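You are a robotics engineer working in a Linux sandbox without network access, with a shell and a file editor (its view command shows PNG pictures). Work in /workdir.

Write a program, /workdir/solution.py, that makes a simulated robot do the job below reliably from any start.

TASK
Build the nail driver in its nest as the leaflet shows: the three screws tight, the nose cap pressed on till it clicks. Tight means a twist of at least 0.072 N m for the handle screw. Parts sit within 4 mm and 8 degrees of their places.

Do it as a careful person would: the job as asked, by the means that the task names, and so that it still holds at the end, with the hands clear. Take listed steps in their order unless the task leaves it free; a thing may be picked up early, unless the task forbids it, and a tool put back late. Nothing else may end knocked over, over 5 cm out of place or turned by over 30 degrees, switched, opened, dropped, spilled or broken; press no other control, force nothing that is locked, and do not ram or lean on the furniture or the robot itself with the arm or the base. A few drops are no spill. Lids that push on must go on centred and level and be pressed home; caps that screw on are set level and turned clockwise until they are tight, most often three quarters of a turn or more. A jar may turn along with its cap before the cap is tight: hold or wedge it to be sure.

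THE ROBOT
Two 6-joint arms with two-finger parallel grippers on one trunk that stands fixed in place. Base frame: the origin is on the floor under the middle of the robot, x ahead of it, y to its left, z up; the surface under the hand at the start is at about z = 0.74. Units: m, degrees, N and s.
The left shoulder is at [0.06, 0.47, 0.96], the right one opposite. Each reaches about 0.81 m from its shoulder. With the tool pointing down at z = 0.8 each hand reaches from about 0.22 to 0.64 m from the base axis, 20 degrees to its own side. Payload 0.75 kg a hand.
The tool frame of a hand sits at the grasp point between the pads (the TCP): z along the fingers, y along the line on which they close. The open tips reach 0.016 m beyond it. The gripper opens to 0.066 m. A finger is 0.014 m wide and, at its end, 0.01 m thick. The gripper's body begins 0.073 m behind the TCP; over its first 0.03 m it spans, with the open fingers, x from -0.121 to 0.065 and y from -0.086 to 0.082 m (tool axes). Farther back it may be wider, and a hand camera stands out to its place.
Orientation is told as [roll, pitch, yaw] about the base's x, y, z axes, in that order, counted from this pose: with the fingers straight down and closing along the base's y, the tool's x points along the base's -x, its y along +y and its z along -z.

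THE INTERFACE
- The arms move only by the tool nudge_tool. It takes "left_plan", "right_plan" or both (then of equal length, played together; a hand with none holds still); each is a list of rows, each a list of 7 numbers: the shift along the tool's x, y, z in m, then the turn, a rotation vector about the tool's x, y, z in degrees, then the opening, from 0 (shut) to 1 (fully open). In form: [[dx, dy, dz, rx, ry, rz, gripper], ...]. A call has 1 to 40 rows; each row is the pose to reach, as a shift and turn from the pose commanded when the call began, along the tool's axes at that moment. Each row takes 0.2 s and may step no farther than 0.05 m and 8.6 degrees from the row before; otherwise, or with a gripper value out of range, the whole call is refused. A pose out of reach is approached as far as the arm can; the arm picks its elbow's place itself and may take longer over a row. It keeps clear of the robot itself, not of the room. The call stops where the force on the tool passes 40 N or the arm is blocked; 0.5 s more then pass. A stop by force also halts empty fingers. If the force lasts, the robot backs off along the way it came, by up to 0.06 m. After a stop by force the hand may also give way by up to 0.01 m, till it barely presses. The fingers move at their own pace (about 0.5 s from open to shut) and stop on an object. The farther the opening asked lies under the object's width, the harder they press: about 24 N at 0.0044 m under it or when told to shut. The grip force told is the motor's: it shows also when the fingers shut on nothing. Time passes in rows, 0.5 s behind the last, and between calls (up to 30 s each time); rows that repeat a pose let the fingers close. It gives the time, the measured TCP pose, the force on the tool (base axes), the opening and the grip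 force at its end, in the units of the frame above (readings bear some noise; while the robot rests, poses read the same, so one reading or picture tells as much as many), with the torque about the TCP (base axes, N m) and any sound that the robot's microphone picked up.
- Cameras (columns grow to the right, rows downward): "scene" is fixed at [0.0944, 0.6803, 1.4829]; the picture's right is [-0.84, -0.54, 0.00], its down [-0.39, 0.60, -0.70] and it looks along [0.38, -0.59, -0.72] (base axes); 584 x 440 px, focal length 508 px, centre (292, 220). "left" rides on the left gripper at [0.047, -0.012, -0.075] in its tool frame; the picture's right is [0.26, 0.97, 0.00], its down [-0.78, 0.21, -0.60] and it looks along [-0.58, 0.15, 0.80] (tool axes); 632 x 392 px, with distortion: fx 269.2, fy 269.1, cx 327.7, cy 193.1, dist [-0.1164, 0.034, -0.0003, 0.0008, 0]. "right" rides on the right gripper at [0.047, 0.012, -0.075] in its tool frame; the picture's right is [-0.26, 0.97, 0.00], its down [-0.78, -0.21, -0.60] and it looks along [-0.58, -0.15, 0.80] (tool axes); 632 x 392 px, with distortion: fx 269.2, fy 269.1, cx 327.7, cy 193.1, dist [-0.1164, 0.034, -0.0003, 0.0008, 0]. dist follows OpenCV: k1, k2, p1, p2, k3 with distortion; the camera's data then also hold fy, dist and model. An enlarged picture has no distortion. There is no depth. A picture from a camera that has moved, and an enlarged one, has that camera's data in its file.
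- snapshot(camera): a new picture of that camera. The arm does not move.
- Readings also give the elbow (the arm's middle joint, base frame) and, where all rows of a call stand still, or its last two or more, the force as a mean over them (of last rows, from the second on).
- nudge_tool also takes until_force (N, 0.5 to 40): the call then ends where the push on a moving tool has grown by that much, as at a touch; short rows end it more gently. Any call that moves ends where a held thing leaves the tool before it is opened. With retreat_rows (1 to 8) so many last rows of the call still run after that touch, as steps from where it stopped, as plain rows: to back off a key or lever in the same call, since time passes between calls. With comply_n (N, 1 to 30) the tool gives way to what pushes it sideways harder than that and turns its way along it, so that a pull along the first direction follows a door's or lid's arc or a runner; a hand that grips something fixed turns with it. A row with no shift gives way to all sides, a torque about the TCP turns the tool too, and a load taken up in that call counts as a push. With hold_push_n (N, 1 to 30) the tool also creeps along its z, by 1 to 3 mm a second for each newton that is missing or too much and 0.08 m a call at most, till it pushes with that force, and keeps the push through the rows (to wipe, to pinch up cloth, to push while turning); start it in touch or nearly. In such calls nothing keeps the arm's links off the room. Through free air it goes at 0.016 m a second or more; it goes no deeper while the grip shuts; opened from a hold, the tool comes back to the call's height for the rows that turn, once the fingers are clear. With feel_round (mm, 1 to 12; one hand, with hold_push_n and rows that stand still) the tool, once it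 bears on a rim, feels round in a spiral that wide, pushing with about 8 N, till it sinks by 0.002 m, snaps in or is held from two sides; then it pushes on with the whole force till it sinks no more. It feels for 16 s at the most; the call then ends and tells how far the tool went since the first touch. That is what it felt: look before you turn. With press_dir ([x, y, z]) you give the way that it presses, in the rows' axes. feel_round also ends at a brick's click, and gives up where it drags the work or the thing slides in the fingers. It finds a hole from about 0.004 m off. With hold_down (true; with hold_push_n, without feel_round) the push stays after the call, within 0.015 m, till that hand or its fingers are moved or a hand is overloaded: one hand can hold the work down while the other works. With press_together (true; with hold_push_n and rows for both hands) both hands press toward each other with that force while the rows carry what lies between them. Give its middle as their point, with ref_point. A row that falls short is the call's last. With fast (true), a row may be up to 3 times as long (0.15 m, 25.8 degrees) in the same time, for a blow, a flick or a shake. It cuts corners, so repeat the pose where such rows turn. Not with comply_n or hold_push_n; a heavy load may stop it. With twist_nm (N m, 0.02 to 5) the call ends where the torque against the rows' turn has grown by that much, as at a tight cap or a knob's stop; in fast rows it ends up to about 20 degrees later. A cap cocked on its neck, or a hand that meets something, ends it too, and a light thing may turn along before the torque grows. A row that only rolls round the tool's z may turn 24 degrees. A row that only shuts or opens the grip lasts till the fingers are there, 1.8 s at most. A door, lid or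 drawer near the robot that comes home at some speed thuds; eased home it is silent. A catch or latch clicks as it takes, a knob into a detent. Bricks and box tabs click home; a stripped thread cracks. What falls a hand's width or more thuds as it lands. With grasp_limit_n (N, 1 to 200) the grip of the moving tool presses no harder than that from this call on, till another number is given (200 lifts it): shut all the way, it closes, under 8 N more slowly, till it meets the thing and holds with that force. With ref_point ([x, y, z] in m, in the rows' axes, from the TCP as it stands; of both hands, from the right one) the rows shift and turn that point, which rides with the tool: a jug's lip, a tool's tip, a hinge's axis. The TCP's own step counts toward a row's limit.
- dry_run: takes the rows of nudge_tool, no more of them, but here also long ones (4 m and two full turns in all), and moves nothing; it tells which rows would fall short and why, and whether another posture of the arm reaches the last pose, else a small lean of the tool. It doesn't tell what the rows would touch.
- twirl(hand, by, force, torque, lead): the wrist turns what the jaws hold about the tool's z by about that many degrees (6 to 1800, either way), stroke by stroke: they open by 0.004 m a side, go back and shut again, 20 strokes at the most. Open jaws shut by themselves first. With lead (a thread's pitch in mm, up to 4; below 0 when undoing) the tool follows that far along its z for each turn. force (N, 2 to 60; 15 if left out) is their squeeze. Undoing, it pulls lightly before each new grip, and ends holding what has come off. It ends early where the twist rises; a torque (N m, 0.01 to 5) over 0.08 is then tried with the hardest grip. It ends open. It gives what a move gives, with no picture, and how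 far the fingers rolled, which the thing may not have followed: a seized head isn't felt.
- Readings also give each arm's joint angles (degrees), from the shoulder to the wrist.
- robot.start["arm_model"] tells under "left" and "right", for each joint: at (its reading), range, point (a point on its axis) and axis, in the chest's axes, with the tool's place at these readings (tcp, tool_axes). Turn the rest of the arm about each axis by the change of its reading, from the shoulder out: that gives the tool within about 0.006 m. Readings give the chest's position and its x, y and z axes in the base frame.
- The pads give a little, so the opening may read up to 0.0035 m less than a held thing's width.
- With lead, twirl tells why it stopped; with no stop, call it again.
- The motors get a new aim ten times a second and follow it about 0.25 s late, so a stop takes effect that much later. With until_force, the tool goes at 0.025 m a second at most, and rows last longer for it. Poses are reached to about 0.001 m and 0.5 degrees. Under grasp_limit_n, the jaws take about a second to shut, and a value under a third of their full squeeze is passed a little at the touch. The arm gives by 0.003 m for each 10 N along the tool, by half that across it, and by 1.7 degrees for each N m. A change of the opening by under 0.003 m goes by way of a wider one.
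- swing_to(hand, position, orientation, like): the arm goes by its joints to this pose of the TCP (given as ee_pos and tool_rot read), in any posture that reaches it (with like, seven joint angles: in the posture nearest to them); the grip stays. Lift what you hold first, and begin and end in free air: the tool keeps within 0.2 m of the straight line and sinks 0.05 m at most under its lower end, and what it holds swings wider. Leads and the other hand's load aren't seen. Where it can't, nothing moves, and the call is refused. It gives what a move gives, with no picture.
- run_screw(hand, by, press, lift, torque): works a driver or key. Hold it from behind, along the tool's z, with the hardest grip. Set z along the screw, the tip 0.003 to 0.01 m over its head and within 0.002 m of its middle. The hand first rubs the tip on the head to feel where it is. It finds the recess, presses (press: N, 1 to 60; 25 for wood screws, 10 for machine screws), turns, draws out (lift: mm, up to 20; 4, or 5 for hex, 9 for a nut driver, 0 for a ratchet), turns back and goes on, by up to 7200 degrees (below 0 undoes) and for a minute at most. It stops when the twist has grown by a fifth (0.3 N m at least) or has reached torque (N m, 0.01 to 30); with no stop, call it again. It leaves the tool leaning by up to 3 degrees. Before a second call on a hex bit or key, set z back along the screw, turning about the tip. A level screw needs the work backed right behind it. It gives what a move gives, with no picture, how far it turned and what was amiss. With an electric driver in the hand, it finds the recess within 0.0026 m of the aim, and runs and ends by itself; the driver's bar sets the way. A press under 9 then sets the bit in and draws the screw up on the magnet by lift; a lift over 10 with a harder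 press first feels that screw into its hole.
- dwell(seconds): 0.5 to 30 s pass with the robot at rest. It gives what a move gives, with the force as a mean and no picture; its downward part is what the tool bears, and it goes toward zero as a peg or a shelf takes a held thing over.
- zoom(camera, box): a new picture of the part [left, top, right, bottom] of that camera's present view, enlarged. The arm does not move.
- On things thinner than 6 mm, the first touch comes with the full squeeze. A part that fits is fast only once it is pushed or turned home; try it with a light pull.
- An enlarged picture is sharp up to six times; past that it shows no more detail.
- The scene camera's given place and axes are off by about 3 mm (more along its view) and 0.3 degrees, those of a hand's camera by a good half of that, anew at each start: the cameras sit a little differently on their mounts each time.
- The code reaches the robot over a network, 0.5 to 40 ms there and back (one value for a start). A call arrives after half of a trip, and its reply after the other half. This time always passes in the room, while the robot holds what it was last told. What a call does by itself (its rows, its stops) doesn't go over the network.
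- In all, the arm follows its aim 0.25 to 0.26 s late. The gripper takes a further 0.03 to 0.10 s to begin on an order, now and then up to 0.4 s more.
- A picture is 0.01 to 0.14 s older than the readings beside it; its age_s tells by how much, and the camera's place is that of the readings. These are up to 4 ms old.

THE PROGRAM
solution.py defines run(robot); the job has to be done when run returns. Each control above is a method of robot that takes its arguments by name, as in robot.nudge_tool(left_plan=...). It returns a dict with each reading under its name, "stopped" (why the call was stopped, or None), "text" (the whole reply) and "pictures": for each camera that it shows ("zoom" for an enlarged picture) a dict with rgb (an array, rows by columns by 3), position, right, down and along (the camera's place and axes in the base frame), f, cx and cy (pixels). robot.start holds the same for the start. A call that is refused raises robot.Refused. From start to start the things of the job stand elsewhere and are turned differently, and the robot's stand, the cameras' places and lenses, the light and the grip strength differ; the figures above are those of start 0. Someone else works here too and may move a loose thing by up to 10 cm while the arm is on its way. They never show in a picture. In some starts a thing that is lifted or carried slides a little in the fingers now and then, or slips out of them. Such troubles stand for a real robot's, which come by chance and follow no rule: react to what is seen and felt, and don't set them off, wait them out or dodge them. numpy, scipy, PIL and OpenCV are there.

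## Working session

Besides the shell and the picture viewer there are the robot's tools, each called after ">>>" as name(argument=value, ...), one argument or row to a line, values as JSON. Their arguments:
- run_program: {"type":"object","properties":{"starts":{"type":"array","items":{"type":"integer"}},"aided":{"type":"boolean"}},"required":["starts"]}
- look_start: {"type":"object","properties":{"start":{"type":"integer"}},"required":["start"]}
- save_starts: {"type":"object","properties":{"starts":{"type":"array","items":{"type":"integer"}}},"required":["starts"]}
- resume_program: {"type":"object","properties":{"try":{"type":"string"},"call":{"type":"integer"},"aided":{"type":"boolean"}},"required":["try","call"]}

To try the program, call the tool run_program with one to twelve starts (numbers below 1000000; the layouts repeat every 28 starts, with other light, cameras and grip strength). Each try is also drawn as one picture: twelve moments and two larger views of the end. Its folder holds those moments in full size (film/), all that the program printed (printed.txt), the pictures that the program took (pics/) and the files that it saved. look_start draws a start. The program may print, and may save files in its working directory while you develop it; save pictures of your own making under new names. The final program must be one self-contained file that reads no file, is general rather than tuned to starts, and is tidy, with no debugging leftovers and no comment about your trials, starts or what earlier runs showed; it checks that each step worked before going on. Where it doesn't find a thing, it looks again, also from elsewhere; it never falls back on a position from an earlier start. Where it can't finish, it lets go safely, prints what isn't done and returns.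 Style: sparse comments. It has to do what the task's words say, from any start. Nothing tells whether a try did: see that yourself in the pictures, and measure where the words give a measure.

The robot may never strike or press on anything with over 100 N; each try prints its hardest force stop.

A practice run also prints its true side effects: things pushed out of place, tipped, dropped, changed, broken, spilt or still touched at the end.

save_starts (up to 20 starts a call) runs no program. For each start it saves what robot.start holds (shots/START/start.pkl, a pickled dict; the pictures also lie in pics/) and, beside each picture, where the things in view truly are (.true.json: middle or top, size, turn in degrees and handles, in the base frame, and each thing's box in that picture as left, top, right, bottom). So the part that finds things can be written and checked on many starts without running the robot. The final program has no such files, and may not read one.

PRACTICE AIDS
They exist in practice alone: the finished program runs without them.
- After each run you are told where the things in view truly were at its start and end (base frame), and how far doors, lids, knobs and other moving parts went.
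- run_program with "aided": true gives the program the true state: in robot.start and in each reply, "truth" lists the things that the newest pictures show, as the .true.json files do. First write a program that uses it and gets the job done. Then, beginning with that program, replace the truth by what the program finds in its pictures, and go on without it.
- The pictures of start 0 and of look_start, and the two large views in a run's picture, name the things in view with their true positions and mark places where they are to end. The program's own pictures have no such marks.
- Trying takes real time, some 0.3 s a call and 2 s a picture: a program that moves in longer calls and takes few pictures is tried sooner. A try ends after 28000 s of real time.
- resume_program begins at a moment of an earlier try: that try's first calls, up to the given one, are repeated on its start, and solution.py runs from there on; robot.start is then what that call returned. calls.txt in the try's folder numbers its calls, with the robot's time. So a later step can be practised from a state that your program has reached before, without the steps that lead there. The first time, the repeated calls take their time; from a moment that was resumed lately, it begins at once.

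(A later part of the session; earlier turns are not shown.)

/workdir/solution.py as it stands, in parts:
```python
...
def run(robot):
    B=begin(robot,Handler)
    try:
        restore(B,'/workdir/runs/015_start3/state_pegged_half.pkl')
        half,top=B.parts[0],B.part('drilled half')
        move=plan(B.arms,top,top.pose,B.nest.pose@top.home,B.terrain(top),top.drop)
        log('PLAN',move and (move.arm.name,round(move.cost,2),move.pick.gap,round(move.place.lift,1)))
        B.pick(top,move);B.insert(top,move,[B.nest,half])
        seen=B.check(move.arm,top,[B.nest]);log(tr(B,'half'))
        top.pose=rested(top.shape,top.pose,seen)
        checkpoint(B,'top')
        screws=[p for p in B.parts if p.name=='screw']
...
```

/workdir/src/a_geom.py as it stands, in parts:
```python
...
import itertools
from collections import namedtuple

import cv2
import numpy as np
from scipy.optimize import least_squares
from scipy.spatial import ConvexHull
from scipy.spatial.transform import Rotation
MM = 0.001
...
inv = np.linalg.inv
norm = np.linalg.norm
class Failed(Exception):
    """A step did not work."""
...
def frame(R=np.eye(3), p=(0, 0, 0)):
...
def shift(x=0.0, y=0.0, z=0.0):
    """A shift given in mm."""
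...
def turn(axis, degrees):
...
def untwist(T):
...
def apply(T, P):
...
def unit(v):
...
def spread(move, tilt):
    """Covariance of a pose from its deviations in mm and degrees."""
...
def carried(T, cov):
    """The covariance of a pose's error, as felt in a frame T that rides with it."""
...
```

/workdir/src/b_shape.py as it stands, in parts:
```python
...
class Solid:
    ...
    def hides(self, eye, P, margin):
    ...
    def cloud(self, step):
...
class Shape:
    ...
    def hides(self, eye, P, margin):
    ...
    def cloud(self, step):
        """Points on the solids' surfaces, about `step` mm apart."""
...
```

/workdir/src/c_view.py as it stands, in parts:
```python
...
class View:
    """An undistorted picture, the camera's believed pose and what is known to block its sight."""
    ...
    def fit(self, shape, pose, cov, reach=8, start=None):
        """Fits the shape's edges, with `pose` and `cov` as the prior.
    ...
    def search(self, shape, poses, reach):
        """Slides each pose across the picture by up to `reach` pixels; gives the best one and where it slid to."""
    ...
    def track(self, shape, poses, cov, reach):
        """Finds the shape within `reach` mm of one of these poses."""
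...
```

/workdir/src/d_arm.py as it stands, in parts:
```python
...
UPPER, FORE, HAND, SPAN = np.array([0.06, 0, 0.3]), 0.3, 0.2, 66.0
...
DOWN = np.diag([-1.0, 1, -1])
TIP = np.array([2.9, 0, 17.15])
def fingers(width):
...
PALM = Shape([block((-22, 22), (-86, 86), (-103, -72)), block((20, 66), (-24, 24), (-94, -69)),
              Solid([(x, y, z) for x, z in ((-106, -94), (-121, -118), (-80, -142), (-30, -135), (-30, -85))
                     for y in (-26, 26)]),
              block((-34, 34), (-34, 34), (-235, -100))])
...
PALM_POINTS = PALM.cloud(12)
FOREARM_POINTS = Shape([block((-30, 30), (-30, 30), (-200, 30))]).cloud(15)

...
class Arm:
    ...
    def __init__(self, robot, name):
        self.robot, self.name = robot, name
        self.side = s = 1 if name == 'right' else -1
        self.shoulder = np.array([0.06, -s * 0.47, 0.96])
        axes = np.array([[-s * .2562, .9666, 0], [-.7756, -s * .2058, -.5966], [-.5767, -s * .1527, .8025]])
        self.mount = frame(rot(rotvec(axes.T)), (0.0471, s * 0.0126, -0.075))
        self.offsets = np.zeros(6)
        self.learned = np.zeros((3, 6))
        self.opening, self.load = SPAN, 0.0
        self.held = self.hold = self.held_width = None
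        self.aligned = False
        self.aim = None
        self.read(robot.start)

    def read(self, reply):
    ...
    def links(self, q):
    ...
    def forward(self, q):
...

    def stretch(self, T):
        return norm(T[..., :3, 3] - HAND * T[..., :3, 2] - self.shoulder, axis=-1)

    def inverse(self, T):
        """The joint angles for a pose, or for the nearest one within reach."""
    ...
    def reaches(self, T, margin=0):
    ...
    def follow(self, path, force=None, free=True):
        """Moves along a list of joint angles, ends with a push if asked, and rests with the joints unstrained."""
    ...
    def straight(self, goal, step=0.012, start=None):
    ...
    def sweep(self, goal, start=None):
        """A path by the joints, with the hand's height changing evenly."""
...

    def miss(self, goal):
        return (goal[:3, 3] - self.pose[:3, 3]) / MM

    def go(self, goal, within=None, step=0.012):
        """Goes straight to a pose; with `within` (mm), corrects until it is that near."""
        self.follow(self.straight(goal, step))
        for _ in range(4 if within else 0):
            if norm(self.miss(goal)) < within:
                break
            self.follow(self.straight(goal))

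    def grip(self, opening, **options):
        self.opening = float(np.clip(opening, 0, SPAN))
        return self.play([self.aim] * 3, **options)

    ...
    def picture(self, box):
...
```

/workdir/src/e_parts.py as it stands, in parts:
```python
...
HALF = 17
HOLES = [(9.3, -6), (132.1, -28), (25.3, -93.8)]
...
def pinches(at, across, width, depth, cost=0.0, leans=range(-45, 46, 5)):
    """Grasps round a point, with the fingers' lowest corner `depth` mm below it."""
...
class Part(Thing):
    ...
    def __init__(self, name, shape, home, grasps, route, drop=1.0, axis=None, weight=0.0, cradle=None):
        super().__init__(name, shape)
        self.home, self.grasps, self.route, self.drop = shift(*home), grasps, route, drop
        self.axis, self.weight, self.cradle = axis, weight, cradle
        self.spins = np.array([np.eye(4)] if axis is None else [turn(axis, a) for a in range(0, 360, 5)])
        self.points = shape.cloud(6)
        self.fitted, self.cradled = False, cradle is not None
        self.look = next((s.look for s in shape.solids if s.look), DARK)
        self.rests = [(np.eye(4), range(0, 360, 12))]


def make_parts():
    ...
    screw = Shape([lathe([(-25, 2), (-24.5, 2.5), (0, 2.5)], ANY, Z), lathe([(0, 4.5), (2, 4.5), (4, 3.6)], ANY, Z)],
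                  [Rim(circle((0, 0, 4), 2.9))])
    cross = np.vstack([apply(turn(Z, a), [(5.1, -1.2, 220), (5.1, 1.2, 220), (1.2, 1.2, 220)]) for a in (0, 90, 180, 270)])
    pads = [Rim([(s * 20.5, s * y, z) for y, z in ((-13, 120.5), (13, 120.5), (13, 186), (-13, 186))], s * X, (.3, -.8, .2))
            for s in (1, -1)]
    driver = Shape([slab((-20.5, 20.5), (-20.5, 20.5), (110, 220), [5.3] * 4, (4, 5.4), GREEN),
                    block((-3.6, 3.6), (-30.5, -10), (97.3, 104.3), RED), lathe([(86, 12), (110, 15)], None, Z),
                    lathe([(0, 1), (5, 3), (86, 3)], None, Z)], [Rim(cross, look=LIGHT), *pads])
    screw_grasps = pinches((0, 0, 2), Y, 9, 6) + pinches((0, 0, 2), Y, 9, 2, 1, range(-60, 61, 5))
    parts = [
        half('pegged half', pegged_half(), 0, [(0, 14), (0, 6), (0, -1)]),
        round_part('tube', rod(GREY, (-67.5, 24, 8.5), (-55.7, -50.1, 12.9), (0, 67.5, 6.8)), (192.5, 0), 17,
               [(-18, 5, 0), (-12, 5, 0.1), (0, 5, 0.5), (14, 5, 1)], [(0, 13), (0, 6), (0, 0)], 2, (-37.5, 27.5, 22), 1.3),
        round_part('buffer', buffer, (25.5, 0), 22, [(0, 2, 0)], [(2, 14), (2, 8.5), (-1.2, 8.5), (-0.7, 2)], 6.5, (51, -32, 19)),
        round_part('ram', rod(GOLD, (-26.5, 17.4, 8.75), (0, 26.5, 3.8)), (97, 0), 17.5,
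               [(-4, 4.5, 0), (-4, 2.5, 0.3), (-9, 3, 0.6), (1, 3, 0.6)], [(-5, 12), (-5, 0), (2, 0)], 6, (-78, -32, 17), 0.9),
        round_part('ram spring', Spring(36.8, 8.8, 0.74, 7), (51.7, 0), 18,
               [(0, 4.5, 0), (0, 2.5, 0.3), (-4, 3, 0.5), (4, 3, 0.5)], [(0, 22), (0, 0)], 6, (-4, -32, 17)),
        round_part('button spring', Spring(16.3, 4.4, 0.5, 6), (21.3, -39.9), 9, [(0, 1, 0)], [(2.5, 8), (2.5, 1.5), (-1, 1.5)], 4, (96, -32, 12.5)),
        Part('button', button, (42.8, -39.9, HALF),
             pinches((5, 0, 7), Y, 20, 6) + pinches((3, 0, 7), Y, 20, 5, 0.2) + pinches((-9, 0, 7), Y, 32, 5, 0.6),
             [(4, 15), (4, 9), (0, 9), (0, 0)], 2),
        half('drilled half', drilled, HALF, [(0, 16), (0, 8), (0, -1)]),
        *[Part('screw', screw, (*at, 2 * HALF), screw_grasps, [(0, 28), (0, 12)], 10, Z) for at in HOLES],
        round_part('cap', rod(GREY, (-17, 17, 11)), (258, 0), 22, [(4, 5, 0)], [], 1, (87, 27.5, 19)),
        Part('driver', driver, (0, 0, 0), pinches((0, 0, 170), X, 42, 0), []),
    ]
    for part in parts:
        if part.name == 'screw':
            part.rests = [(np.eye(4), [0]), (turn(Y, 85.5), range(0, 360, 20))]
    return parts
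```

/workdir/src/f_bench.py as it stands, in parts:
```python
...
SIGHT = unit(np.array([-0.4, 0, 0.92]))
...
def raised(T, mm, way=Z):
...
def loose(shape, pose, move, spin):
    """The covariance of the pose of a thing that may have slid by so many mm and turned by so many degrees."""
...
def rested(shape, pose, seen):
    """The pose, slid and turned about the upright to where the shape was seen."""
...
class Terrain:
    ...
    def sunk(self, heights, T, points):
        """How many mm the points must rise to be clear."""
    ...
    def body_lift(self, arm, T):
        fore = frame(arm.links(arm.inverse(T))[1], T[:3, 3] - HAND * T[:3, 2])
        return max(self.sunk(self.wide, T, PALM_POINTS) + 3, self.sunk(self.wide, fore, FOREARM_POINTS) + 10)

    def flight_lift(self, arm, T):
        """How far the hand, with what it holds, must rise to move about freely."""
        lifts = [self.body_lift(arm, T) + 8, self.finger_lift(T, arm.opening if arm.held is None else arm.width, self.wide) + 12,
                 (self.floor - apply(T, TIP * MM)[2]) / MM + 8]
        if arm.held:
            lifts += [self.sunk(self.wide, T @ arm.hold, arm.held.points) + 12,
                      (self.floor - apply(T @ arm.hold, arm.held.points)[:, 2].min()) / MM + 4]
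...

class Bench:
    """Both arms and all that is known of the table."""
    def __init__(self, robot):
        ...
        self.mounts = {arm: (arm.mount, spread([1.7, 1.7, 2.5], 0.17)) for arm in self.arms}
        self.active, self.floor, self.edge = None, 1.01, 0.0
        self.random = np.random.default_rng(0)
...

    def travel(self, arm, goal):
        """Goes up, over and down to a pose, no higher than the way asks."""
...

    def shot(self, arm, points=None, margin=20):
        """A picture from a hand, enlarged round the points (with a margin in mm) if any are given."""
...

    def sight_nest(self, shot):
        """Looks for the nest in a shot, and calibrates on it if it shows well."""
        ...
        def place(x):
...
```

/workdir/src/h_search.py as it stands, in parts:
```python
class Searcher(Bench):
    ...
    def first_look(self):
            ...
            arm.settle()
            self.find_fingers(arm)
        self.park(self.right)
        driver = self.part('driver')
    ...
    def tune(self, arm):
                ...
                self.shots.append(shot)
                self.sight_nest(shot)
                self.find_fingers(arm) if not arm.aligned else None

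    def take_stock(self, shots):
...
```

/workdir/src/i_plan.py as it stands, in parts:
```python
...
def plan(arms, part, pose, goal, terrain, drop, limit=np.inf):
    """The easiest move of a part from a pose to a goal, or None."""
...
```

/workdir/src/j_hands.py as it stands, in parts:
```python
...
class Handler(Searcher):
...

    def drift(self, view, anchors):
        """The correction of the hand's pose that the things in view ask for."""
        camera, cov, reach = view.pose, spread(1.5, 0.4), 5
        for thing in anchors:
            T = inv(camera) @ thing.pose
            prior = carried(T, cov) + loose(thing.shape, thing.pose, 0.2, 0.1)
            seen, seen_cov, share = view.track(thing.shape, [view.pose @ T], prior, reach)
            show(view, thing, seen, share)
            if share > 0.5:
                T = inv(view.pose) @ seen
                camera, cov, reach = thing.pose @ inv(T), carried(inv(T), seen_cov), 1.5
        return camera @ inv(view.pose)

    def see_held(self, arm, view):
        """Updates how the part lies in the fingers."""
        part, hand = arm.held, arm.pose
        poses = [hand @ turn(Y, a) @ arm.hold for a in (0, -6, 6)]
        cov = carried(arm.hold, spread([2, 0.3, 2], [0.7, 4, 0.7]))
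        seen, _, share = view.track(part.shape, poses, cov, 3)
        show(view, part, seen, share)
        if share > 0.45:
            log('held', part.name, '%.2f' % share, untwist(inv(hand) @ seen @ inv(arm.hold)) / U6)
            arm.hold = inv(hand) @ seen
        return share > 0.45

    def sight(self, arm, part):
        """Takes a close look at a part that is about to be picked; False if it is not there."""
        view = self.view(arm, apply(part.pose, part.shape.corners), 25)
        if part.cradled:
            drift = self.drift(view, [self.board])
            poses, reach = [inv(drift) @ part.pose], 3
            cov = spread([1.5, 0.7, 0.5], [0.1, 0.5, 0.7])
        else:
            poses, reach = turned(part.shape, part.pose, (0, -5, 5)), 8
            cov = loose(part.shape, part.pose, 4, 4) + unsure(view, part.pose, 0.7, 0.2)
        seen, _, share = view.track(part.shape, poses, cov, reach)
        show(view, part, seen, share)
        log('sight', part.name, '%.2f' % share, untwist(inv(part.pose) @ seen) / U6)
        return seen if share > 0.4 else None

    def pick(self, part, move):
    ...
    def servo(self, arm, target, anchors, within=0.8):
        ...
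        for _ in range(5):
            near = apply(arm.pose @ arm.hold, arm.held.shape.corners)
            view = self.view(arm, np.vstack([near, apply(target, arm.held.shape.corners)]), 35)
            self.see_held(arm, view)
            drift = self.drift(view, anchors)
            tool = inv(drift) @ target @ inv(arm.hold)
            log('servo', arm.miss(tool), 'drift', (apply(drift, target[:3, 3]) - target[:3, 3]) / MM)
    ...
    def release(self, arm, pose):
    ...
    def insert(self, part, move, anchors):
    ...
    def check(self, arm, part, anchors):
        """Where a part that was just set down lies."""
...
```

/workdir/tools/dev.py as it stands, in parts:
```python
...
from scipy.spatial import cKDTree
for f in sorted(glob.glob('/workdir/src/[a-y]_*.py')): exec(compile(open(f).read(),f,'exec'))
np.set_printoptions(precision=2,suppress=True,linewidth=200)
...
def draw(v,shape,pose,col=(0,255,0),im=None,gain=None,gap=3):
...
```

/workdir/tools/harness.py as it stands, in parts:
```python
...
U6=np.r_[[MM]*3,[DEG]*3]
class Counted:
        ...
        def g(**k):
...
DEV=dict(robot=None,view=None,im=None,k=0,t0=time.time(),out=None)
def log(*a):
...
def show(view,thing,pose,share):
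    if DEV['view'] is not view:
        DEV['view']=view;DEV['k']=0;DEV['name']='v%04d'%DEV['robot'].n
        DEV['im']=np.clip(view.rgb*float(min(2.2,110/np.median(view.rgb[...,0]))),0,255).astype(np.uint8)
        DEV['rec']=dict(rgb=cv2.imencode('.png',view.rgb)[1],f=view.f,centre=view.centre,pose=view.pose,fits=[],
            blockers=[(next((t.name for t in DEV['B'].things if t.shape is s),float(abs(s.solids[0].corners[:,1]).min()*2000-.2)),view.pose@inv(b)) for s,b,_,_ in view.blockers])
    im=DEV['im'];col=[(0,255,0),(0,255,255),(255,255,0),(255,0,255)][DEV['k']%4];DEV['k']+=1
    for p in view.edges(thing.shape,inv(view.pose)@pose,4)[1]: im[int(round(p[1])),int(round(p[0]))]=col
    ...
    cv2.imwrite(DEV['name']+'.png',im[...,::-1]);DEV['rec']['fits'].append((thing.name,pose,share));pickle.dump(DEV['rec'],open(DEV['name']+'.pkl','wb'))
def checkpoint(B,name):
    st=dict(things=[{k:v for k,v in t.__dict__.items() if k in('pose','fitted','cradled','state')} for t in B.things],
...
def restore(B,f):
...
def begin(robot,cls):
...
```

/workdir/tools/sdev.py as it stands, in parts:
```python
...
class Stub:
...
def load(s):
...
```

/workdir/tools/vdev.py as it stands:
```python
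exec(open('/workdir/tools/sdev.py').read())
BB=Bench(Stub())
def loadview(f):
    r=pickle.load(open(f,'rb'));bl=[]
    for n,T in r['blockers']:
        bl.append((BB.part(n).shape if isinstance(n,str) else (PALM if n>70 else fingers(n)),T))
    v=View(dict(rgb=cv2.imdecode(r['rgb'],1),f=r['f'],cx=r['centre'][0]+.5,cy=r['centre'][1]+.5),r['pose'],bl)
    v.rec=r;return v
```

View /tmp/m.png

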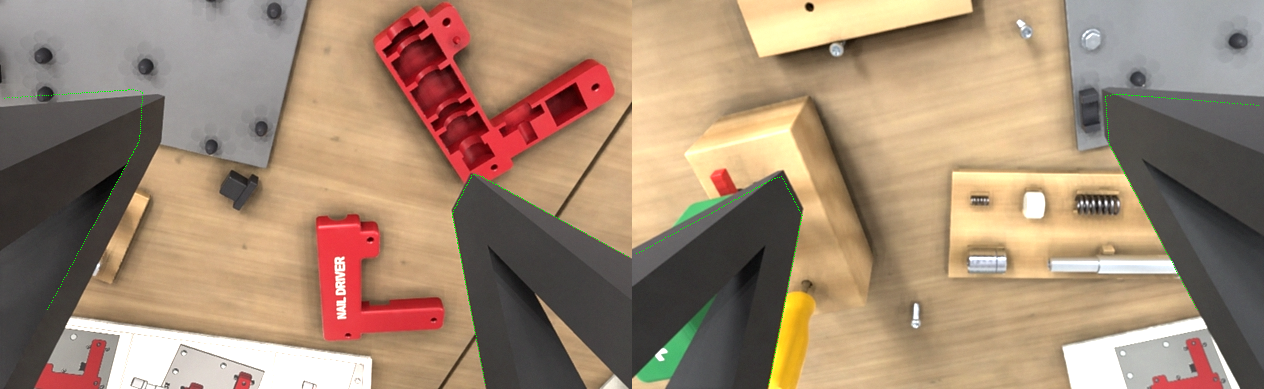

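```bash
cd /workdir; python3 - <<'E'
def sub(f,a,b,n=1):
    p='/workdir/src/'+f;s=open(p).read();assert a in s,(f,a);open(p,'w').write(s.replace(a,b,n))
def between(f,a,b,new):
    p='/workdir/src/'+f;s=open(p).read();i=s.index(a);j=s.index(b,i) if b else len(s);open(p,'w').write(s[:i]+new+s[j:])
open('/workdir/tools/ed.py','w').write('''def sub(f,a,b,n=1):
    p='/workdir/src/'+f;s=open(p).read();assert a in s,(f,a);open(p,'w').write(s.replace(a,b,n))
def between(f,a,b,new):
    p='/workdir/src/'+f;s=open(p).read();i=s.index(a);j=s.index(b,i) if b else len(s);open(p,'w').write(s[:i]+new+s[j:])
''')
sub('a_geom.py','from collections import namedtuple\n','from collections import namedtuple\nfrom contextlib import contextmanager\n')
sub('a_geom.py','import ConvexHull','import ConvexHull, cKDTree')
sub('d_arm.py','self.aligned = False','self.aligned = 0')
sub('d_arm.py','''    def stretch(self, T):''','''    def forearm(self, T):
        return frame(self.links(self.inverse(T))[1], T[:3, 3] - HAND * T[:3, 2])

    def body(self, T):
        """Points on the hand, the forearm and what is held."""
        return np.vstack([apply(T, HAND_POINTS), apply(self.forearm(T), FOREARM_POINTS)]
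                         + ([apply(T @ self.hold, self.held.points)] if self.held else []))

    def stretch(self, T):''')
sub('d_arm.py','FOREARM_POINTS =','HAND_POINTS = np.vstack([PALM.cloud(22), fingers(SPAN).cloud(15)])\nFOREARM_POINTS =')
between('d_arm.py','    def miss(self','    def grip(','''    def miss(self, goal):
        """How far, in mm, the fingertips or the held part's leading point are from where this pose puts them."""
        point = apply(self.hold, self.held.lead) if self.held else TIP * MM
        return (apply(goal, point) - apply(self.pose, point)) / MM

    def go(self, goal, within=None, step=0.012):
        """Goes straight to a pose; with `within` (mm), corrects until it is that near."""
        self.follow(self.straight(goal, step))
        for _ in range(4 if within else 0):
            if norm(self.miss(goal) * (1, 1, 0.6)) < within:
                break
            self.follow(self.straight(goal))

''')
sub('e_parts.py','        self.points = shape.cloud(6)\n','        self.points, self.lead = shape.cloud(6), shape.middle\n')
sub('e_parts.py',"            part.rests = [(np.eye(4), [0])","            part.lead = -25 * MM * Z\n            part.rests = [(np.eye(4), [0])")
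sub('e_parts.py',"screw_grasps = pinches((0, 0, 2), Y, 9, 6) + pinches((0, 0, 2), Y, 9, 2, 1, range(-60, 61, 5))","screw_grasps = pinches((0, 0, 1), Y, 9, 4, 0, range(-45, 1, 5))")
sub('f_bench.py','''        fore = frame(arm.links(arm.inverse(T))[1], T[:3, 3] - HAND * T[:3, 2])
        return max(self.sunk(self.wide, T, PALM_POINTS) + 3, self.sunk(self.wide, fore, FOREARM_POINTS) + 10)''','''        return max(self.sunk(self.wide, T, PALM_POINTS) + 3, self.sunk(self.wide, arm.forearm(T), FOREARM_POINTS) + 10)''')
between('f_bench.py','    def travel(','    def shot(','''    def other(self, arm):
        return self.left if arm is self.right else self.right

    def way(self, arm, goal):
        """A path up, over and down to a pose, no higher than it must be."""
        terrain, start = self.terrain(), arm.pose
        ups = np.maximum([terrain.flight_lift(arm, T) for T in (start, goal)], 0)
        for _ in range(12):
            a, b = raised(start, ups[0]), raised(goal, ups[1])
            path = arm.sweep(b, a)
            lifts = [terrain.flight_lift(arm, arm.forward(q)) for q in path]
            if max(lifts) < 2:
                break
            worst = arm.forward(path[np.argmax(lifts)])[2, 3] + max(lifts) * MM
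            ups = np.maximum(ups, (worst - np.array([start[2, 3], goal[2, 3]])) / MM + 2)
        else:
            raise Failed('no free way for the %s arm' % arm.name)
        if ups[0] > 2:
            path = arm.straight(a, 0.025) + [arm.inverse(a)] + path
        if ups[1] > 2:
            path += path[-1:] * 2 + arm.straight(goal, 0.02, b)
        return path

    def travel(self, arm, goal):
        if self.active not in (None, arm):
            self.park(self.active)
        self.active = arm
        arm.follow(self.way(arm, goal))

    def park(self, arm):
        self.active = arm
        self.travel(arm, frame(DOWN, (0.3, -arm.side * 0.5, 1.1)))
        self.active = None

    def outlooks(self, arm, point, distance, count, lean):
        """Hand poses, drawn at random, from which the camera looks at a point."""
        leans = Rotation.from_rotvec(self.random.normal(size=(count, 3)) * (lean, lean, 0))
        turns = Rotation.from_rotvec(np.outer(self.random.uniform(-np.pi, np.pi, count), Z))
        poses = np.tile(np.eye(4), (count, 1, 1))
        poses[:, :3, :3] = R = (leans * turns).as_matrix() @ DOWN
        poses[:, :3, 3] = point - R @ (SIGHT * distance + arm.mount[:3, 3])
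        return poses, R @ SIGHT, arm.strain(poses) - np.sum(R * arm.pose[:3, :3], axis=(1, 2)) / 4

    def vantage(self, arm, point, distance, choice=400):
        """A free pose from which the hand's camera looks down at a point; less choice gives more variety."""
        terrain = self.terrain()
        for _ in range(12):
            poses, sights, cost = self.outlooks(arm, point, distance, choice, 0.35)
            for k in np.argsort(cost + 20 * sights[:, 2])[:np.isfinite(cost).sum()]:
                if arm.reaches(poses[k], 12) and terrain.flight_lift(arm, poses[k]) < 0:
                    return poses[k]
            distance *= 1.05
        return None

    def side_path(self, worker, points, tools):
        """A path for the free hand to where it sees the points from the side, with the worker at these poses."""
        arm, terrain, point = self.other(worker), self.terrain(), points.mean(axis=0)
        taken = cKDTree(np.vstack([worker.body(T) for T in tools]))
        own = unit(point - (tools[0] @ worker.mount)[:3, 3])
        blockers = [(shape, inv(tools[0])) for shape in (PALM, fingers(worker.width))]
        blockers += [(t.shape, inv(t.pose)) for t in self.things if t.pose is not None]
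        draws = [(d, *self.outlooks(arm, point, d, 500, 0.55)) for d in (0.18, 0.21, 0.25, 0.3)]
        poses = np.vstack([draw[1] for draw in draws])
        cost = np.concatenate([strain / 3 + 4 * (sights @ own) ** 2 + ((sights[:, 2] + 0.5) / 0.2) ** 2 + 20 * d
                               for d, _, sights, strain in draws])

        def apart(T):
            return taken.query(arm.body(T), distance_upper_bound=0.04)[0].min() > 0.035

        for T in poses[np.argsort(cost)[:min(np.isfinite(cost).sum(), 400)]]:
            eye = apply(T, arm.mount[:3, 3])
            if (arm.reaches(T, 10) and apart(T) and terrain.flight_lift(arm, T) < 0
                    and not any(shape.hides(apply(back, eye), apply(back, points), MM).any() for shape, back in blockers)):
                path = self.way(arm, T)
                if all(apart(arm.forward(q)) for q in path):
                    return path
        return None

    @contextmanager
    def watching(self, worker, points, tools):
        """Has the free hand watch the points for a while."""
        arm, path = self.other(worker), self.side_path(worker, points, tools)
        home, arm.opening = arm.joints, SPAN
        if path:
            arm.follow(path)
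            self.watcher = arm
        try:
            yield
        finally:
            if path:
                self.watcher = None
                arm.follow(path[::-1] + [home])

''')
sub('f_bench.py','self.active, self.floor, self.edge = None, 1.01, 0.0','self.active, self.watcher, self.floor, self.edge = None, None, 1.01, 0.0')
between('f_bench.py','        if arm.held:\n            blockers.append','    def sight_nest','''        blockers += [(a.held.shape, a.pose @ a.hold) for a in self.arms if a.held]
        if arm is self.watcher:
            worker = self.other(arm)
            blockers += [(fingers(worker.width), worker.pose), (PALM, worker.pose)]
        return View(shot.picture, hand @ arm.mount, blockers)

    def find_fingers(self, arm, opening):
        """Corrects the camera's place on the hand by where it sees the fingers."""
        arm.grip(opening)
        mount, cov = self.mounts[arm]
        view, shape = View(arm.picture((170, 70, 490, 268)), mount), fingers(arm.width)
        starts = [view.search(shape, [shift(z=z)], 40)[1] for z in (-6, -3, 0, 3, 6)]
        T, cov, share = max((view.fit(shape, np.eye(4), carried(inv(mount), cov), 8, start) for start in starts),
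                            key=lambda fit: fit[2])
        log('fingers', arm.name, '%.2f' % share, untwist(T) / U6)
        if share > 0.8:
            arm.mount, arm.aligned = inv(T) @ mount, arm.aligned + 1
            self.mounts[arm] = arm.mount, carried(arm.mount, cov + spread(0.15, 0))

''')
sub('h_search.py','            self.find_fingers(arm)\n','            for opening in (10, 36, SPAN):\n                self.find_fingers(arm, opening)\n')
sub('h_search.py','''                self.sight_nest(shot)
                self.find_fingers(arm) if not arm.aligned else None
''','''                if arm.aligned < 4:
                    self.find_fingers(arm, self.random.uniform(10, 50))
                self.sight_nest(shot)
''')
between('j_hands.py','    def drift(','    def sight(','''    def drift(self, view, anchors):
        """The correction of the hand's pose that the things in view ask for, and the camera's covariance after it."""
        camera, cov, reach = view.pose, spread(1.5, 0.4), 5
        for thing in anchors:
            T = inv(camera) @ thing.pose
            prior = carried(T, cov) + loose(thing.shape, thing.pose, 0.2, 0.1)
            seen, seen_cov, share = view.track(thing.shape, [view.pose @ T], prior, reach)
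            show(view, thing, seen, share)
            if share > 0.5:
                T = inv(view.pose) @ seen
                camera, cov, reach = thing.pose @ inv(T), carried(inv(T), seen_cov), 1.5
        return camera @ inv(view.pose), cov

    def locate(self, arm, points, anchors, doubt=1.0):
        """Updates how the part lies in the fingers; gives the correction of the hand's pose, and whether it was seen."""
        part, hand, tips = arm.held, arm.pose, frame(p=TIP * MM)
        points = np.vstack([points, apply(hand @ arm.hold, part.lead)])
        views = [self.view(a, points, 35) for a in (arm, self.watcher) if a]
        drifts = [self.drift(view, anchors) for view in views]
        pose, shares = hand @ arm.hold, []
        cov = carried(inv(tips) @ arm.hold, spread(np.array([2, 0.4, 2]) * doubt, np.array([1.5, 4, 1.5]) * doubt))
        poses = [hand @ tips @ turn(Y, a * doubt) @ inv(tips) @ arm.hold for a in (0, -4, 4, -8, 8)]
        seen, seen_cov, share = views[0].track(part.shape, poses, cov, 3 * doubt)
        show(views[0], part, seen, share)
        if share > 0.45:
            pose, cov = seen, seen_cov
        drift, shares = drifts[0][0], [share]
        if self.watcher:
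            there = inv(drifts[1][0]) @ drift
            cov = 2 * cov + carried(inv(views[0].pose) @ pose, drifts[0][1]) + carried(inv(views[1].pose) @ there @ pose, drifts[1][1])
            seen, _, share = views[1].track(part.shape, [there @ pose], cov, 3 * doubt)
            show(views[1], part, seen, share)
            shares.append(share)
            if share > 0.45:
                log('side', untwist(inv(pose) @ inv(there) @ seen) / U6)
                pose = inv(there) @ seen
        log('held', part.name, np.array(shares), untwist(inv(hand @ tips) @ pose @ inv(arm.hold) @ tips) / U6)
        arm.hold = inv(hand) @ pose
        return drift, max(shares) > 0.45

''')
sub('j_hands.py','drift = self.drift(view, [self.board])','drift = self.drift(view, [self.board])[0]')
between('j_hands.py','            near = apply(arm.pose @ arm.hold','            tool = inv(drift)','''            drift = self.locate(arm, apply(target, arm.held.shape.corners), anchors)[0]
''')
sub('j_hands.py','''        drift = self.drift(view, anchors)
        pose = inv(drift) @ part.pose''','''        drift = self.drift(view, anchors)[0]
        pose = inv(drift) @ part.pose''')
E
python3 - <<'E'
p='/workdir/tools/harness.py';s=open(p).read()
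s=s.replace("    if DEV['view'] is not view:\n        DEV['view']=view;DEV['k']=0;DEV['name']='v%04d'%DEV['robot'].n\n        DEV['im']=","    if not hasattr(view,'dev'):\n        view.dev=D={};D['k']=0;DEV['i']=DEV.get('i',0)+1;D['name']='v%04d_%03d'%(DEV['robot'].n,DEV['i'])\n        D['im']=")
i=s.index("        DEV['rec']=");j=s.index('def checkpoint')
t=s[i:j].replace("DEV['rec']","D['rec']").replace("    im=DEV['im']","    D=view.dev;im=D['im']").replace("DEV['k']","D['k']").replace("DEV['name']","D['name']").replace("float(abs(s.solids[0].corners[:,1]).min()*2000-.2))","99. if s is PALM else float(abs(s.solids[0].corners[:,1]).min()*2000-.2))")
open(p,'w').write(s[:i]+t+s[j:])
E
cat > /tmp/x2.py <<'E'
def tr(B,name): return [(t['centre'],t.get('tilt'),t.get('yaw')) for t in B.robot.truth if name in t['name']]
def put_screw(B,part,hole,top):
    goal=top.pose@shift(*hole,HALF);anchors=[B.nest,top]
    move=plan(B.arms,part,part.pose,raised(goal,10),B.terrain(part),2)
    log('PLAN',move and (move.arm.name,round(move.cost,2),move.pick.gap,round(move.place.lift,1),move.grasp.pose[2,:3]))
    B.pick(part,move);arm=move.arm
    goal=goal@move.place.spin
    at=lambda z:raised(goal,25+z)@inv(arm.hold)
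    pts=apply(goal,[(0,0,.003),(0,0,.015)])
    B.travel(arm,at(12))
    with B.watching(arm,pts,[at(12),at(-14),at(40)]):
        back=inv(B.locate(arm,pts,anchors)[0]);log('first',arm.miss(back@at(12)))
        for k in range(8):
            for _ in range(4):
                arm.go(back@at(3),0.8)
                back=inv(B.locate(arm,pts,anchors,.5)[0]);log('off',arm.miss(back@at(3)))
                if norm(arm.miss(back@at(3))[:2])<.8: break
            t=back@at(-3.5);arm.go(t,None,0.004);log('probe',k,arm.miss(t))
            back=inv(B.locate(arm,pts,anchors,.5)[0]);log('seen',arm.miss(back@at(-3.5)))
            if arm.miss(back@at(-3.5))[2]>-1.7: break
        t=back@at(-14);arm.go(t,None,0.004);log('deep',arm.miss(t))
        B.locate(arm,pts,anchors,.5)
        B.release(arm,raised(goal,8));B.check(B.watcher or arm,part,anchors);log(tr(B,'handle screw'))
def run(robot):
    B=begin(robot,Handler)
    try:
        restore(B,'/workdir/runs/015_start3/state_pegged_half.pkl')
        for a in B.arms:
            for o in (10,36,66): B.find_fingers(a,o) if a is B.right else None
        B.travel(B.left,raised(B.left.pose,60))
        for o in (10,36,66): B.find_fingers(B.left,o)
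        half,top=B.parts[0],B.part('drilled half')
        move=plan(B.arms,top,top.pose,B.nest.pose@top.home,B.terrain(top),top.drop)
        log('PLAN',move and (move.arm.name,round(move.cost,2),move.pick.gap,round(move.place.lift,1)))
        B.pick(top,move);B.locate(move.arm,apply(move.arm.pose@move.arm.hold,top.shape.corners),[]);B.insert(top,move,[B.nest,half])
        seen=B.check(move.arm,top,[B.nest]);log(tr(B,'half'))
        top.pose=rested(top.shape,top.pose,seen)
        checkpoint(B,'top')
        screws=[p for p in B.parts if p.name=='screw']
        for part,hole in ((screws[1],HOLES[1]),(screws[2],HOLES[0]),(screws[0],HOLES[2])):
            put_screw(B,part,hole,top)
            checkpoint(B,'screw%d'%HOLES.index(hole))
    except Exception:
        log(traceback.format_exc())
E
tools/build.sh tools/harness.py /tmp/x2.py; cat > /tmp/t1.py <<'E'
exec(open('/workdir/tools/sdev.py').read())
print([g.pose[2,:3].round(2) for g in Bench(Stub()).part('screw').grasps[:2]])
E
python3 /tmp/t1.py
```

```text
[array([-0.71,  0.  , -0.71]), array([-0.64,  0.  , -0.77])]
```

>>> resume_program(
  try="015_start3",
  call=129,
  aided=true,
)

```text
start 3: the program ran to its end; ended at 555 s after 169 calls; force stops 0; side effects: none; picture: runs/018_start3/film.png
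truly, at the start (base frame, m): pegged handle half middle [0.374, 0.23, 0.751], turned -128.0 degrees; collared nail tube middle [0.611, -0.11, 0.762], turned -14.0 degrees; brass ram middle [0.564, -0.056, 0.757], turned -15.0 degrees; ram spring middle [0.545, -0.128, 0.757], turned -15.0 degrees; nylon buffer middle [0.531, -0.181, 0.759], turned -15.0 degrees; release button middle [0.521, 0.062, 0.747], turned -110.0 degrees; button spring middle [0.52, -0.225, 0.752], turned -15.0 degrees; drilled handle half middle [0.588, 0.219, 0.749], turned -161.0 degrees; handle screw middle [0.631, -0.311, 0.754], turned -4.0 degrees; handle screw middle [0.372, -0.297, 0.754], turned 69.0 degrees; handle screw middle [0.391, -0.17, 0.754], turned -54.0 degrees; chrome nose cap middle [0.58, -0.231, 0.759], turned -14.0 degrees; electric cross screwdriver middle [0.437, -0.372, 0.899], turned -90.0 degrees; way bar (green end pushed in: it drives in; red: o middle [0.433, -0.372, 0.848], slid to 0.005 (shut -0.005, open 0.005); cross screwdriver middle [0.527, -0.372, 0.837], turned -90.0 degrees; screw stand middle [0.345, -0.276, 0.751], turned -92.0 degrees
truly, at the end (base frame, m): pegged handle half middle [0.419, -0.011, 0.757], turned -90.0 degrees; collared nail tube middle [0.611, -0.11, 0.762], turned -14.0 degrees; brass ram middle [0.564, -0.056, 0.757], turned -15.0 degrees; ram spring middle [0.545, -0.128, 0.757], turned -15.0 degrees; nylon buffer middle [0.531, -0.181, 0.759], turned -15.0 degrees; release button middle [0.521, 0.062, 0.747], turned -110.0 degrees; drilled handle half middle [0.419, -0.011, 0.772], turned -90.0 degrees; handle screw middle [0.368, 0.039, 0.774], turned 45.0 degrees; handle screw middle [0.434, -0.068, 0.774], turned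 156.0 degrees; chrome nose cap middle [0.58, -0.231, 0.759], turned -14.0 degrees; works board middle [0.575, -0.14, 0.749], turned -105.0 degrees; screw stand middle [0.345, -0.276, 0.751], turned -92.0 degrees; rusty striker middle [0.442, 0.58, 0.792], turned -90.0 degrees; striker stand middle [0.442, 0.58, 0.76], turned -90.0 degrees; way bar (green end pushed in: it drives in; red: o middle [0.433, -0.372, 0.848], slid to 0.005 (shut -0.005, open 0.005); electric cross screwdriver middle [0.437, -0.372, 0.899], turned -90.0 degrees
truly, parts that move: way bar (green end pushed in: it drives in; red: o slides from -5 (shut) to 5 (open) mm: 5 at the start, 5 to 5 on the way, 5 at the end
```

```bash
cd /workdir; cut -c1-200 runs/018_start3/log.txt
```

```text
131 3s fingers right 0.97 [-0.8   0.19  1.4   0.09 -0.07 -0.08]
133 5s fingers right 0.96 [-0.79 -0.28  1.98  0.02  0.   -0.07]
135 6s fingers right 0.94 [ 0.4   0.13 -0.81 -0.01  0.01  0.01]
138 11s fingers left 0.64 [-1.47  0.77  0.88  0.03 -0.01 -0.02]
140 13s fingers left 0.64 [-0.45 -0.31 -1.53 -0.05 -0.02  0.02]
142 15s fingers left 0.78 [-3.11  1.48  5.04 -0.09  0.01  0.07]
142 15s PLAN ('left', np.float64(1.63), 6, 0)
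144 21s sight drilled half 0.84 [ 0.92 -4.66  0.14  0.07 -0.2   0.24]
150 27s pick miss [-0.12 -1.08 -0.66]
151 29s width 31.6
153 32s held drilled half [0.49] [ 0.66  0.31 -0.46 -1.13 -0.74 -1.32]
156 45s held drilled half [0.55] [ 1.79  0.78 -1.46  1.06 -0.62  1.02]
156 45s servo [-0.94 -1.35 -0.31] drift [1.1  1.53 0.43]
161 54s route 0 [-0.53 -0.94 -1.88]
162 55s route 1 [ 0.02  0.91 -0.05]
163 58s route 2 [-0.28 -0.21 -3.41]
166 62s check drilled half 0.77 [ 0.79 -0.65 -1.48  0.2  -0.98  0.34]
166 62s [([0.42, -0.011, 0.757], 0, -90.0), ([0.42, -0.011, 0.772], 0, -90.0)]
166 62s CHECKPOINT top
166 63s PLAN ('right', np.float64(0.0), 6, 0, array([ 0.,  0., -1.]))
170 72s sight screw 0.66 [-0.13  0.17 -0.06 -0.03 -0.02 -4.73]
174 75s pick miss [ 0.17 -0.   -1.22]
175 76s width 7.7
181 91s held screw [0.84 0.4 ] [ 0.17  0.01  0.71 -0.18  0.22  0.02]
181 91s first [1.57 0.17 2.19]
188 100s side [-0.88  0.22  1.52 -0.09 -0.33  0.02]
188 100s held screw [0.82 0.8 ] [ 0.87  0.21 -1.51  0.35  0.04 -0.03]
188 100s off [-0.55  0.02 -1.66]
189 105s probe 0 [ 0.12  0.66 -0.32]
191 107s side [-0.23  0.09  0.47  0.02  0.04 -0.03]
191 107s held screw [0.85 0.87] [-0.06  0.05 -0.62  0.28 -0.8   0.02]
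191 107s seen [ 0.47  0.27 -2.24]
198 121s held screw [0.74 0.45] [ 0.34  0.05  0.25 -0.2   4.52  0.03]
198 121s off [-2.21 -0.1   0.36]
204 130s side [ 0.48 -0.1  -0.73  0.01  0.07  0.02]
204 130s held screw [0.85 0.68] [-0.71 -0.11  0.6   0.18 -3.54 -0.03]
204 130s off [1.45 1.76 2.04]
211 142s side [-0.04  0.05  0.21 -0.02 -0.07 -0.01]
211 142s held screw [0.91 0.76] [ 0.22  0.03 -0.17  0.05 -0.01 -0.  ]
211 142s off [-0.71 -0.06 -0.34]
212 146s probe 1 [ 1.19 -0.22  1.8 ]
214 148s side [ 0.03  0.01  0.01 -0.15 -0.75 -0.03]
214 148s held screw [0.88 0.88] [ 0.31 -0.1   0.4   0.28  4.07  0.  ]
214 148s seen [-0.36 -0.06  3.17]
215 154s deep [-0.34  0.08 -0.65]
217 156s side [ 0.41 -0.09 -0.49 -0.16 -1.17 -0.03]
217 156s held screw [0.84 0.74] [-0.36 -0.12  0.73  0.02  0.5   0.01]
220 160s check screw 0.72 [-0.72 -1.51 -3.26  1.06 -0.66 -0.08]
220 160s [([0.631, -0.311, 0.754], 0, -4.0), ([0.372, -0.297, 0.754], 0, 69.0), ([0.434, -0.068, 0.774], 0, 156.0)]
221 163s CHECKPOINT screw1
221 163s PLAN ('right', np.float64(1.72), 6, 0, array([-0.42,  0.  , -0.91]))
224 170s sight screw 0.80 [-0.82  1.18  0.02  0.02  0.01  0.31]
230 176s pick miss [-1.01  0.05 -0.49]
231 177s width 7.7
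236 188s side [ 0.83 -0.04  1.03 -0.23  0.13  0.05]
236 188s held screw [0.88 0.72] [-0.49 -0.04 -0.07  0.91 -0.35 -0.66]
236 188s first [0.08 0.47 0.35]
243 199s side [-0.1   0.12 -0.03 -0.21 -0.55  0.07]
243 199s held screw [0.78 0.78] [ 0.21 -0.12  0.29 -0.36 -0.66  0.07]
243 199s off [1.64 0.69 3.8 ]
250 210s side [-0.03  0.1   0.08 -0.25 -0.51  0.06]
250 210s held screw [0.75 0.75] [ 0.07 -0.1   0.11 -0.55  0.5   0.17]
250 210s off [1.43 2.5  3.73]
257 218s side [ 0.37  0.    0.48 -0.24 -0.3  -0.  ]
257 218s held screw [0.8  0.82] [ 0.2  -0.01 -0.44 -0.24  0.04  0.1 ]
257 218s off [ 0.21 -0.44 -1.01]
258 222s probe 0 [-0.41  0.43 -0.79]
260 223s side [ 0.56 -0.1   0.71 -0.27 -0.37 -0.04]
260 223s held screw [0.84 0.62] [-0.05  0.1  -0.77  0.13 -2.49 -0.02]
260 223s seen [-0.27 -0.31 -0.73]
261 228s deep [-0.16 -1.05 -3.42]
263 229s side [-0.43  0.13 -0.48 -0.32 -1.46  0.08]
263 229s held screw [0.78 0.98] [-0.09 -0.1   0.73 -0.44  1.06  0.09]
266 235s check screw 0.69 [-1.85 -0.76 -3.23  1.18  0.29  0.13]
266 235s [([0.631, -0.311, 0.754], 0, -4.0), ([0.456, 0.055, 0.774], 0, 120.0), ([0.434, -0.068, 0.774], 0, 156.0)]
267 238s CHECKPOINT screw0
267 238s PLAN ('right', np.float64(0.42), 6, 0, array([-0.17,  0.  , -0.98]))
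269 241s sight screw 0.75 [-0.35 -0.03  0.02 -0.13 -0.03  4.96]
272 244s pick miss [ 0.13 -0.13  0.91]
273 245s width 7.8
278 258s held screw [0.87 0.43] [ 0.15  0.17  0.69 -0.95 -0.65  0.2 ]
278 258s first [0.38 0.03 0.93]
281 261s held screw [0.85 0.44] [ 0.01 -0.02  0.05 -0.13 -0.05  0.02]
281 261s off [1.03 0.68 1.47]
288 270s held screw [0.9 0.4] [ 0.01  0.01 -0.04 -0.01  0.24 -0.  ]
288 270s off [ 0.77  0.   -0.07]
289 273s probe 0 [-0.4  -0.72 -0.81]
291 274s held screw [0.78 0.33] [ 0.09 -0.    0.19  0.25 -1.94 -0.05]
291 274s seen [-0.39 -1.22 -0.53]
292 280s deep [-0.35 -0.54 -3.03]
294 282s held screw [0.82 0.34] [-0.38 -0.05 -0.32  0.28 -1.55 -0.06]
297 286s check screw 0.64 [-0.35  1.5  -2.39 -0.92 -1.03  0.03]
297 286s [([0.368, 0.039, 0.774], 0, 45.0), ([0.456, 0.055, 0.774], 0, 120.0), ([0.434, -0.068, 0.774], 0, 156.0)]
298 288s CHECKPOINT screw2
```

```bash
cd /workdir/runs/018_start3 && python3 ../../tools/mont.py /tmp/m.png 4 0.75 v0153*.png v0156*.png v0181*.png v0191*.png v0214*.png v0257*.png v0288*.png
```

```text
(no output)
```

View /tmp/m.png

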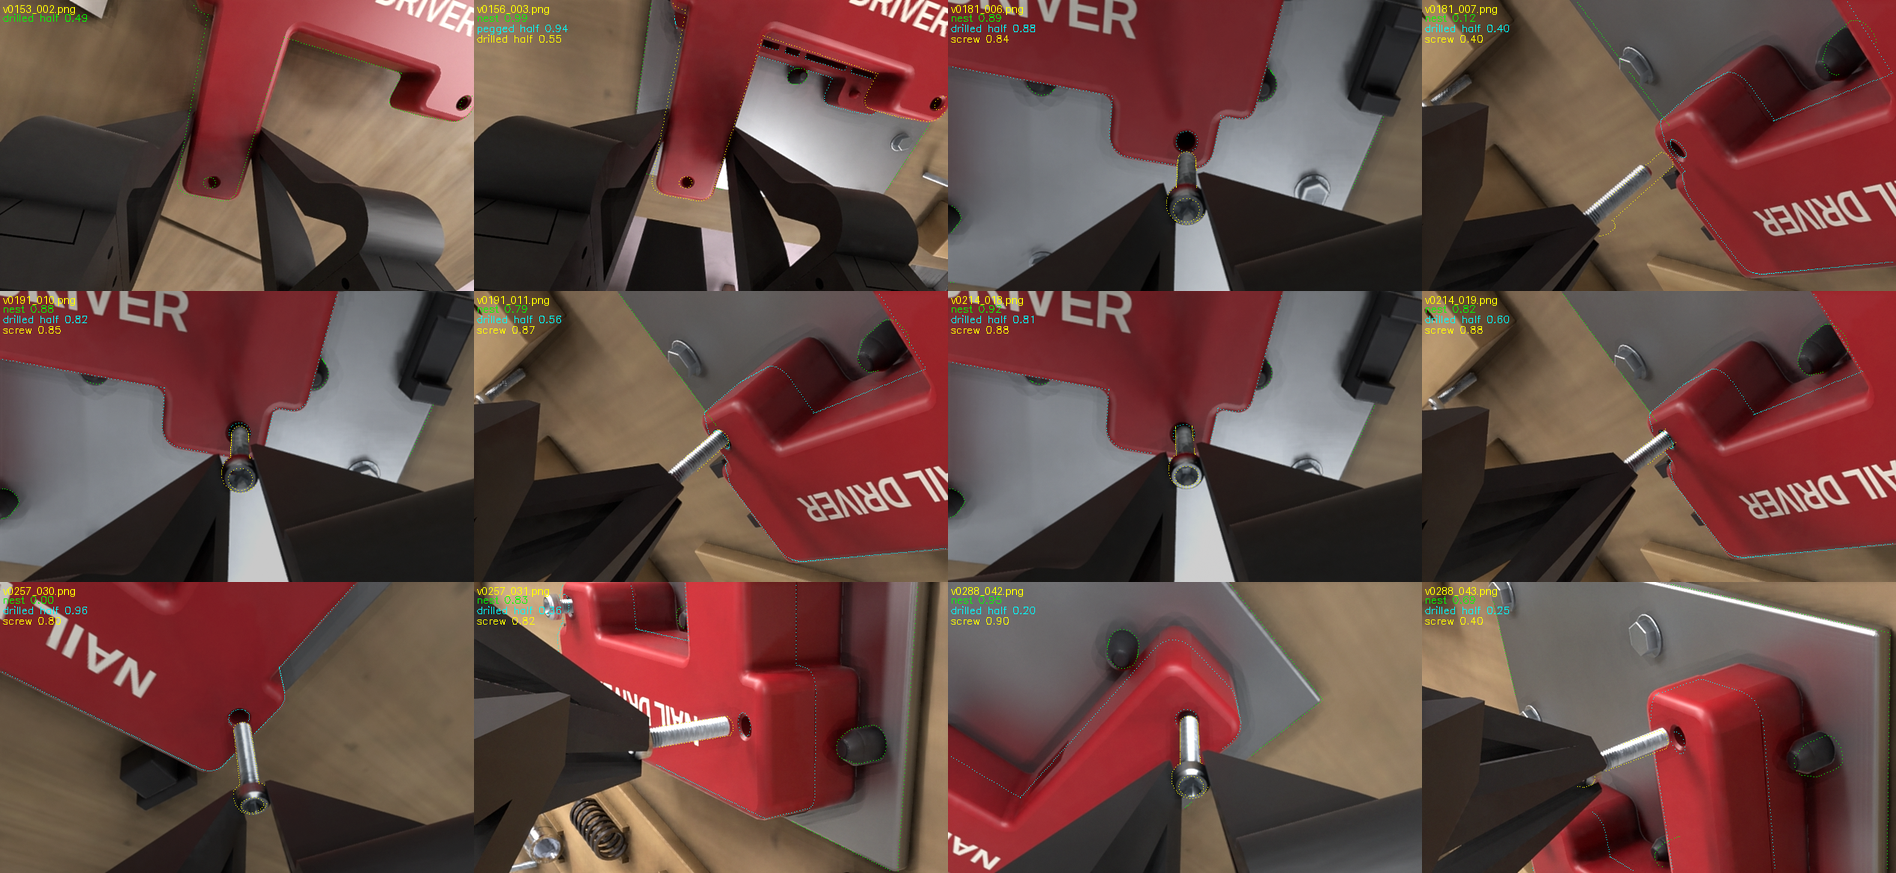

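```bash
cd /workdir; cat > /tmp/t2.py <<'E'
exec(open('/workdir/tools/vdev.py').read())
ims=[]
fs=sorted(glob.glob('runs/018_start3/pics/*_zoom.json'));print([f.split('/')[-1] for f in fs[:8]],len(fs))
for f,arm,w in zip(fs[:6],[BB.right]*3+[BB.left]*3,(10,36,66)*2):
    j=json.load(open(f));j['rgb']=cv2.imread(f[:-4]+'png')[...,::-1]
    mount,cov=BB.mounts[arm];v=View(j,mount);best=[]
    for dw in (-2,-1,0,1,2):
        F=fingers(w+dw)
        T,c,share=max((v.fit(F,np.eye(4),carried(inv(mount),cov),8,v.search(F,[shift(z=z)],40)[1]) for z in (-6,-3,0,3,6)),key=lambda r:r[2])
        print(arm.name,w,dw,'%.2f'%share,untwist(T)/U6)
        if dw==0: ims.append(draw(v,F,T,gain=1.8))
cv2.imwrite('/tmp/m.png',cv2.resize(np.vstack([np.hstack(ims[:3]),np.hstack(ims[3:])])[...,::-1],None,fx=.85,fy=.85,interpolation=cv2.INTER_AREA))
E
python3 /tmp/t2.py
```

```text
['158_zoom.json', '160_zoom.json', '162_zoom.json', '164_zoom.json', '167_zoom.json', '169_zoom.json', '171_zoom.json', '174_zoom.json'] 55
right 10 -2 0.20 [ 6.95  0.75  0.41 -0.01  0.1   0.01]
right 10 -1 0.20 [ 7.06  1.24  0.32 -0.02  0.1   0.01]
right 10 0 0.19 [-5.46  5.2  -1.31 -0.06 -0.07 -0.06]
right 10 1 0.19 [-5.69  4.82 -1.43 -0.05 -0.08 -0.06]
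right 10 2 0.16 [-6.2   3.63 -1.35 -0.04 -0.08 -0.05]
right 36 -2 0.42 [-5.24 -2.47 -0.57  0.06 -0.09  0.  ]
right 36 -1 0.42 [-5.43 -2.58 -0.65  0.06 -0.09  0.01]
right 36 0 0.41 [-5.65 -2.72 -0.65  0.06 -0.08  0.01]
right 36 1 0.41 [-5.77 -2.82 -0.9   0.06 -0.09  0.01]
right 36 2 0.22 [-4.9   0.27 -0.79  0.   -0.06 -0.02]
right 66 -2 0.27 [-3.47 -5.83 -0.12  0.06 -0.04  0.08]
right 66 -1 0.27 [-4.05 -4.78 -0.36  0.04 -0.05  0.08]
right 66 0 0.27 [-3.82 -5.8  -0.35  0.06 -0.05  0.09]
right 66 1 0.27 [-4.49 -4.63 -0.49  0.04 -0.06  0.09]
right 66 2 0.25 [-4.76 -4.58 -0.39  0.04 -0.06  0.09]
left 10 -2 0.10 [-1.72  1.16 -0.33 -0.   -0.01 -0.01]
left 10 -1 0.10 [-1.73  1.66 -0.39 -0.01 -0.02 -0.01]
left 10 0 0.10 [-2.   -3.37 -0.21  0.04 -0.02  0.04]
left 10 1 0.10 [-5.26 -2.9  -0.88  0.04 -0.06  0.04]
left 10 2 0.11 [-1.64  3.14 -0.5  -0.02 -0.01 -0.03]
left 36 -2 0.29 [-3.56 -4.16 -0.55  0.05 -0.05  0.06]
left 36 -1 0.28 [-3.58 -4.72 -0.41  0.05 -0.04  0.07]
left 36 0 0.27 [-5.05 -1.3  -0.26  0.01 -0.05  0.03]
left 36 1 0.30 [-3.55 -5.6  -0.58  0.06 -0.05  0.09]
left 36 2 0.27 [-5.85  0.23 -0.59 -0.01 -0.06  0.02]
left 66 -2 0.31 [-4.73 -2.53  0.66  0.02 -0.05  0.06]
left 66 -1 0.31 [-4.21 -3.86 -0.07  0.03 -0.04  0.11]
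left 66 0 0.32 [-4.75 -3.74  1.02  0.03 -0.04  0.11]
left 66 1 0.30 [-4.5  -3.32 -0.62  0.03 -0.05  0.08]
left 66 2 0.29 [-5.48  0.18 -1.35 -0.02 -0.07  0.03]
```

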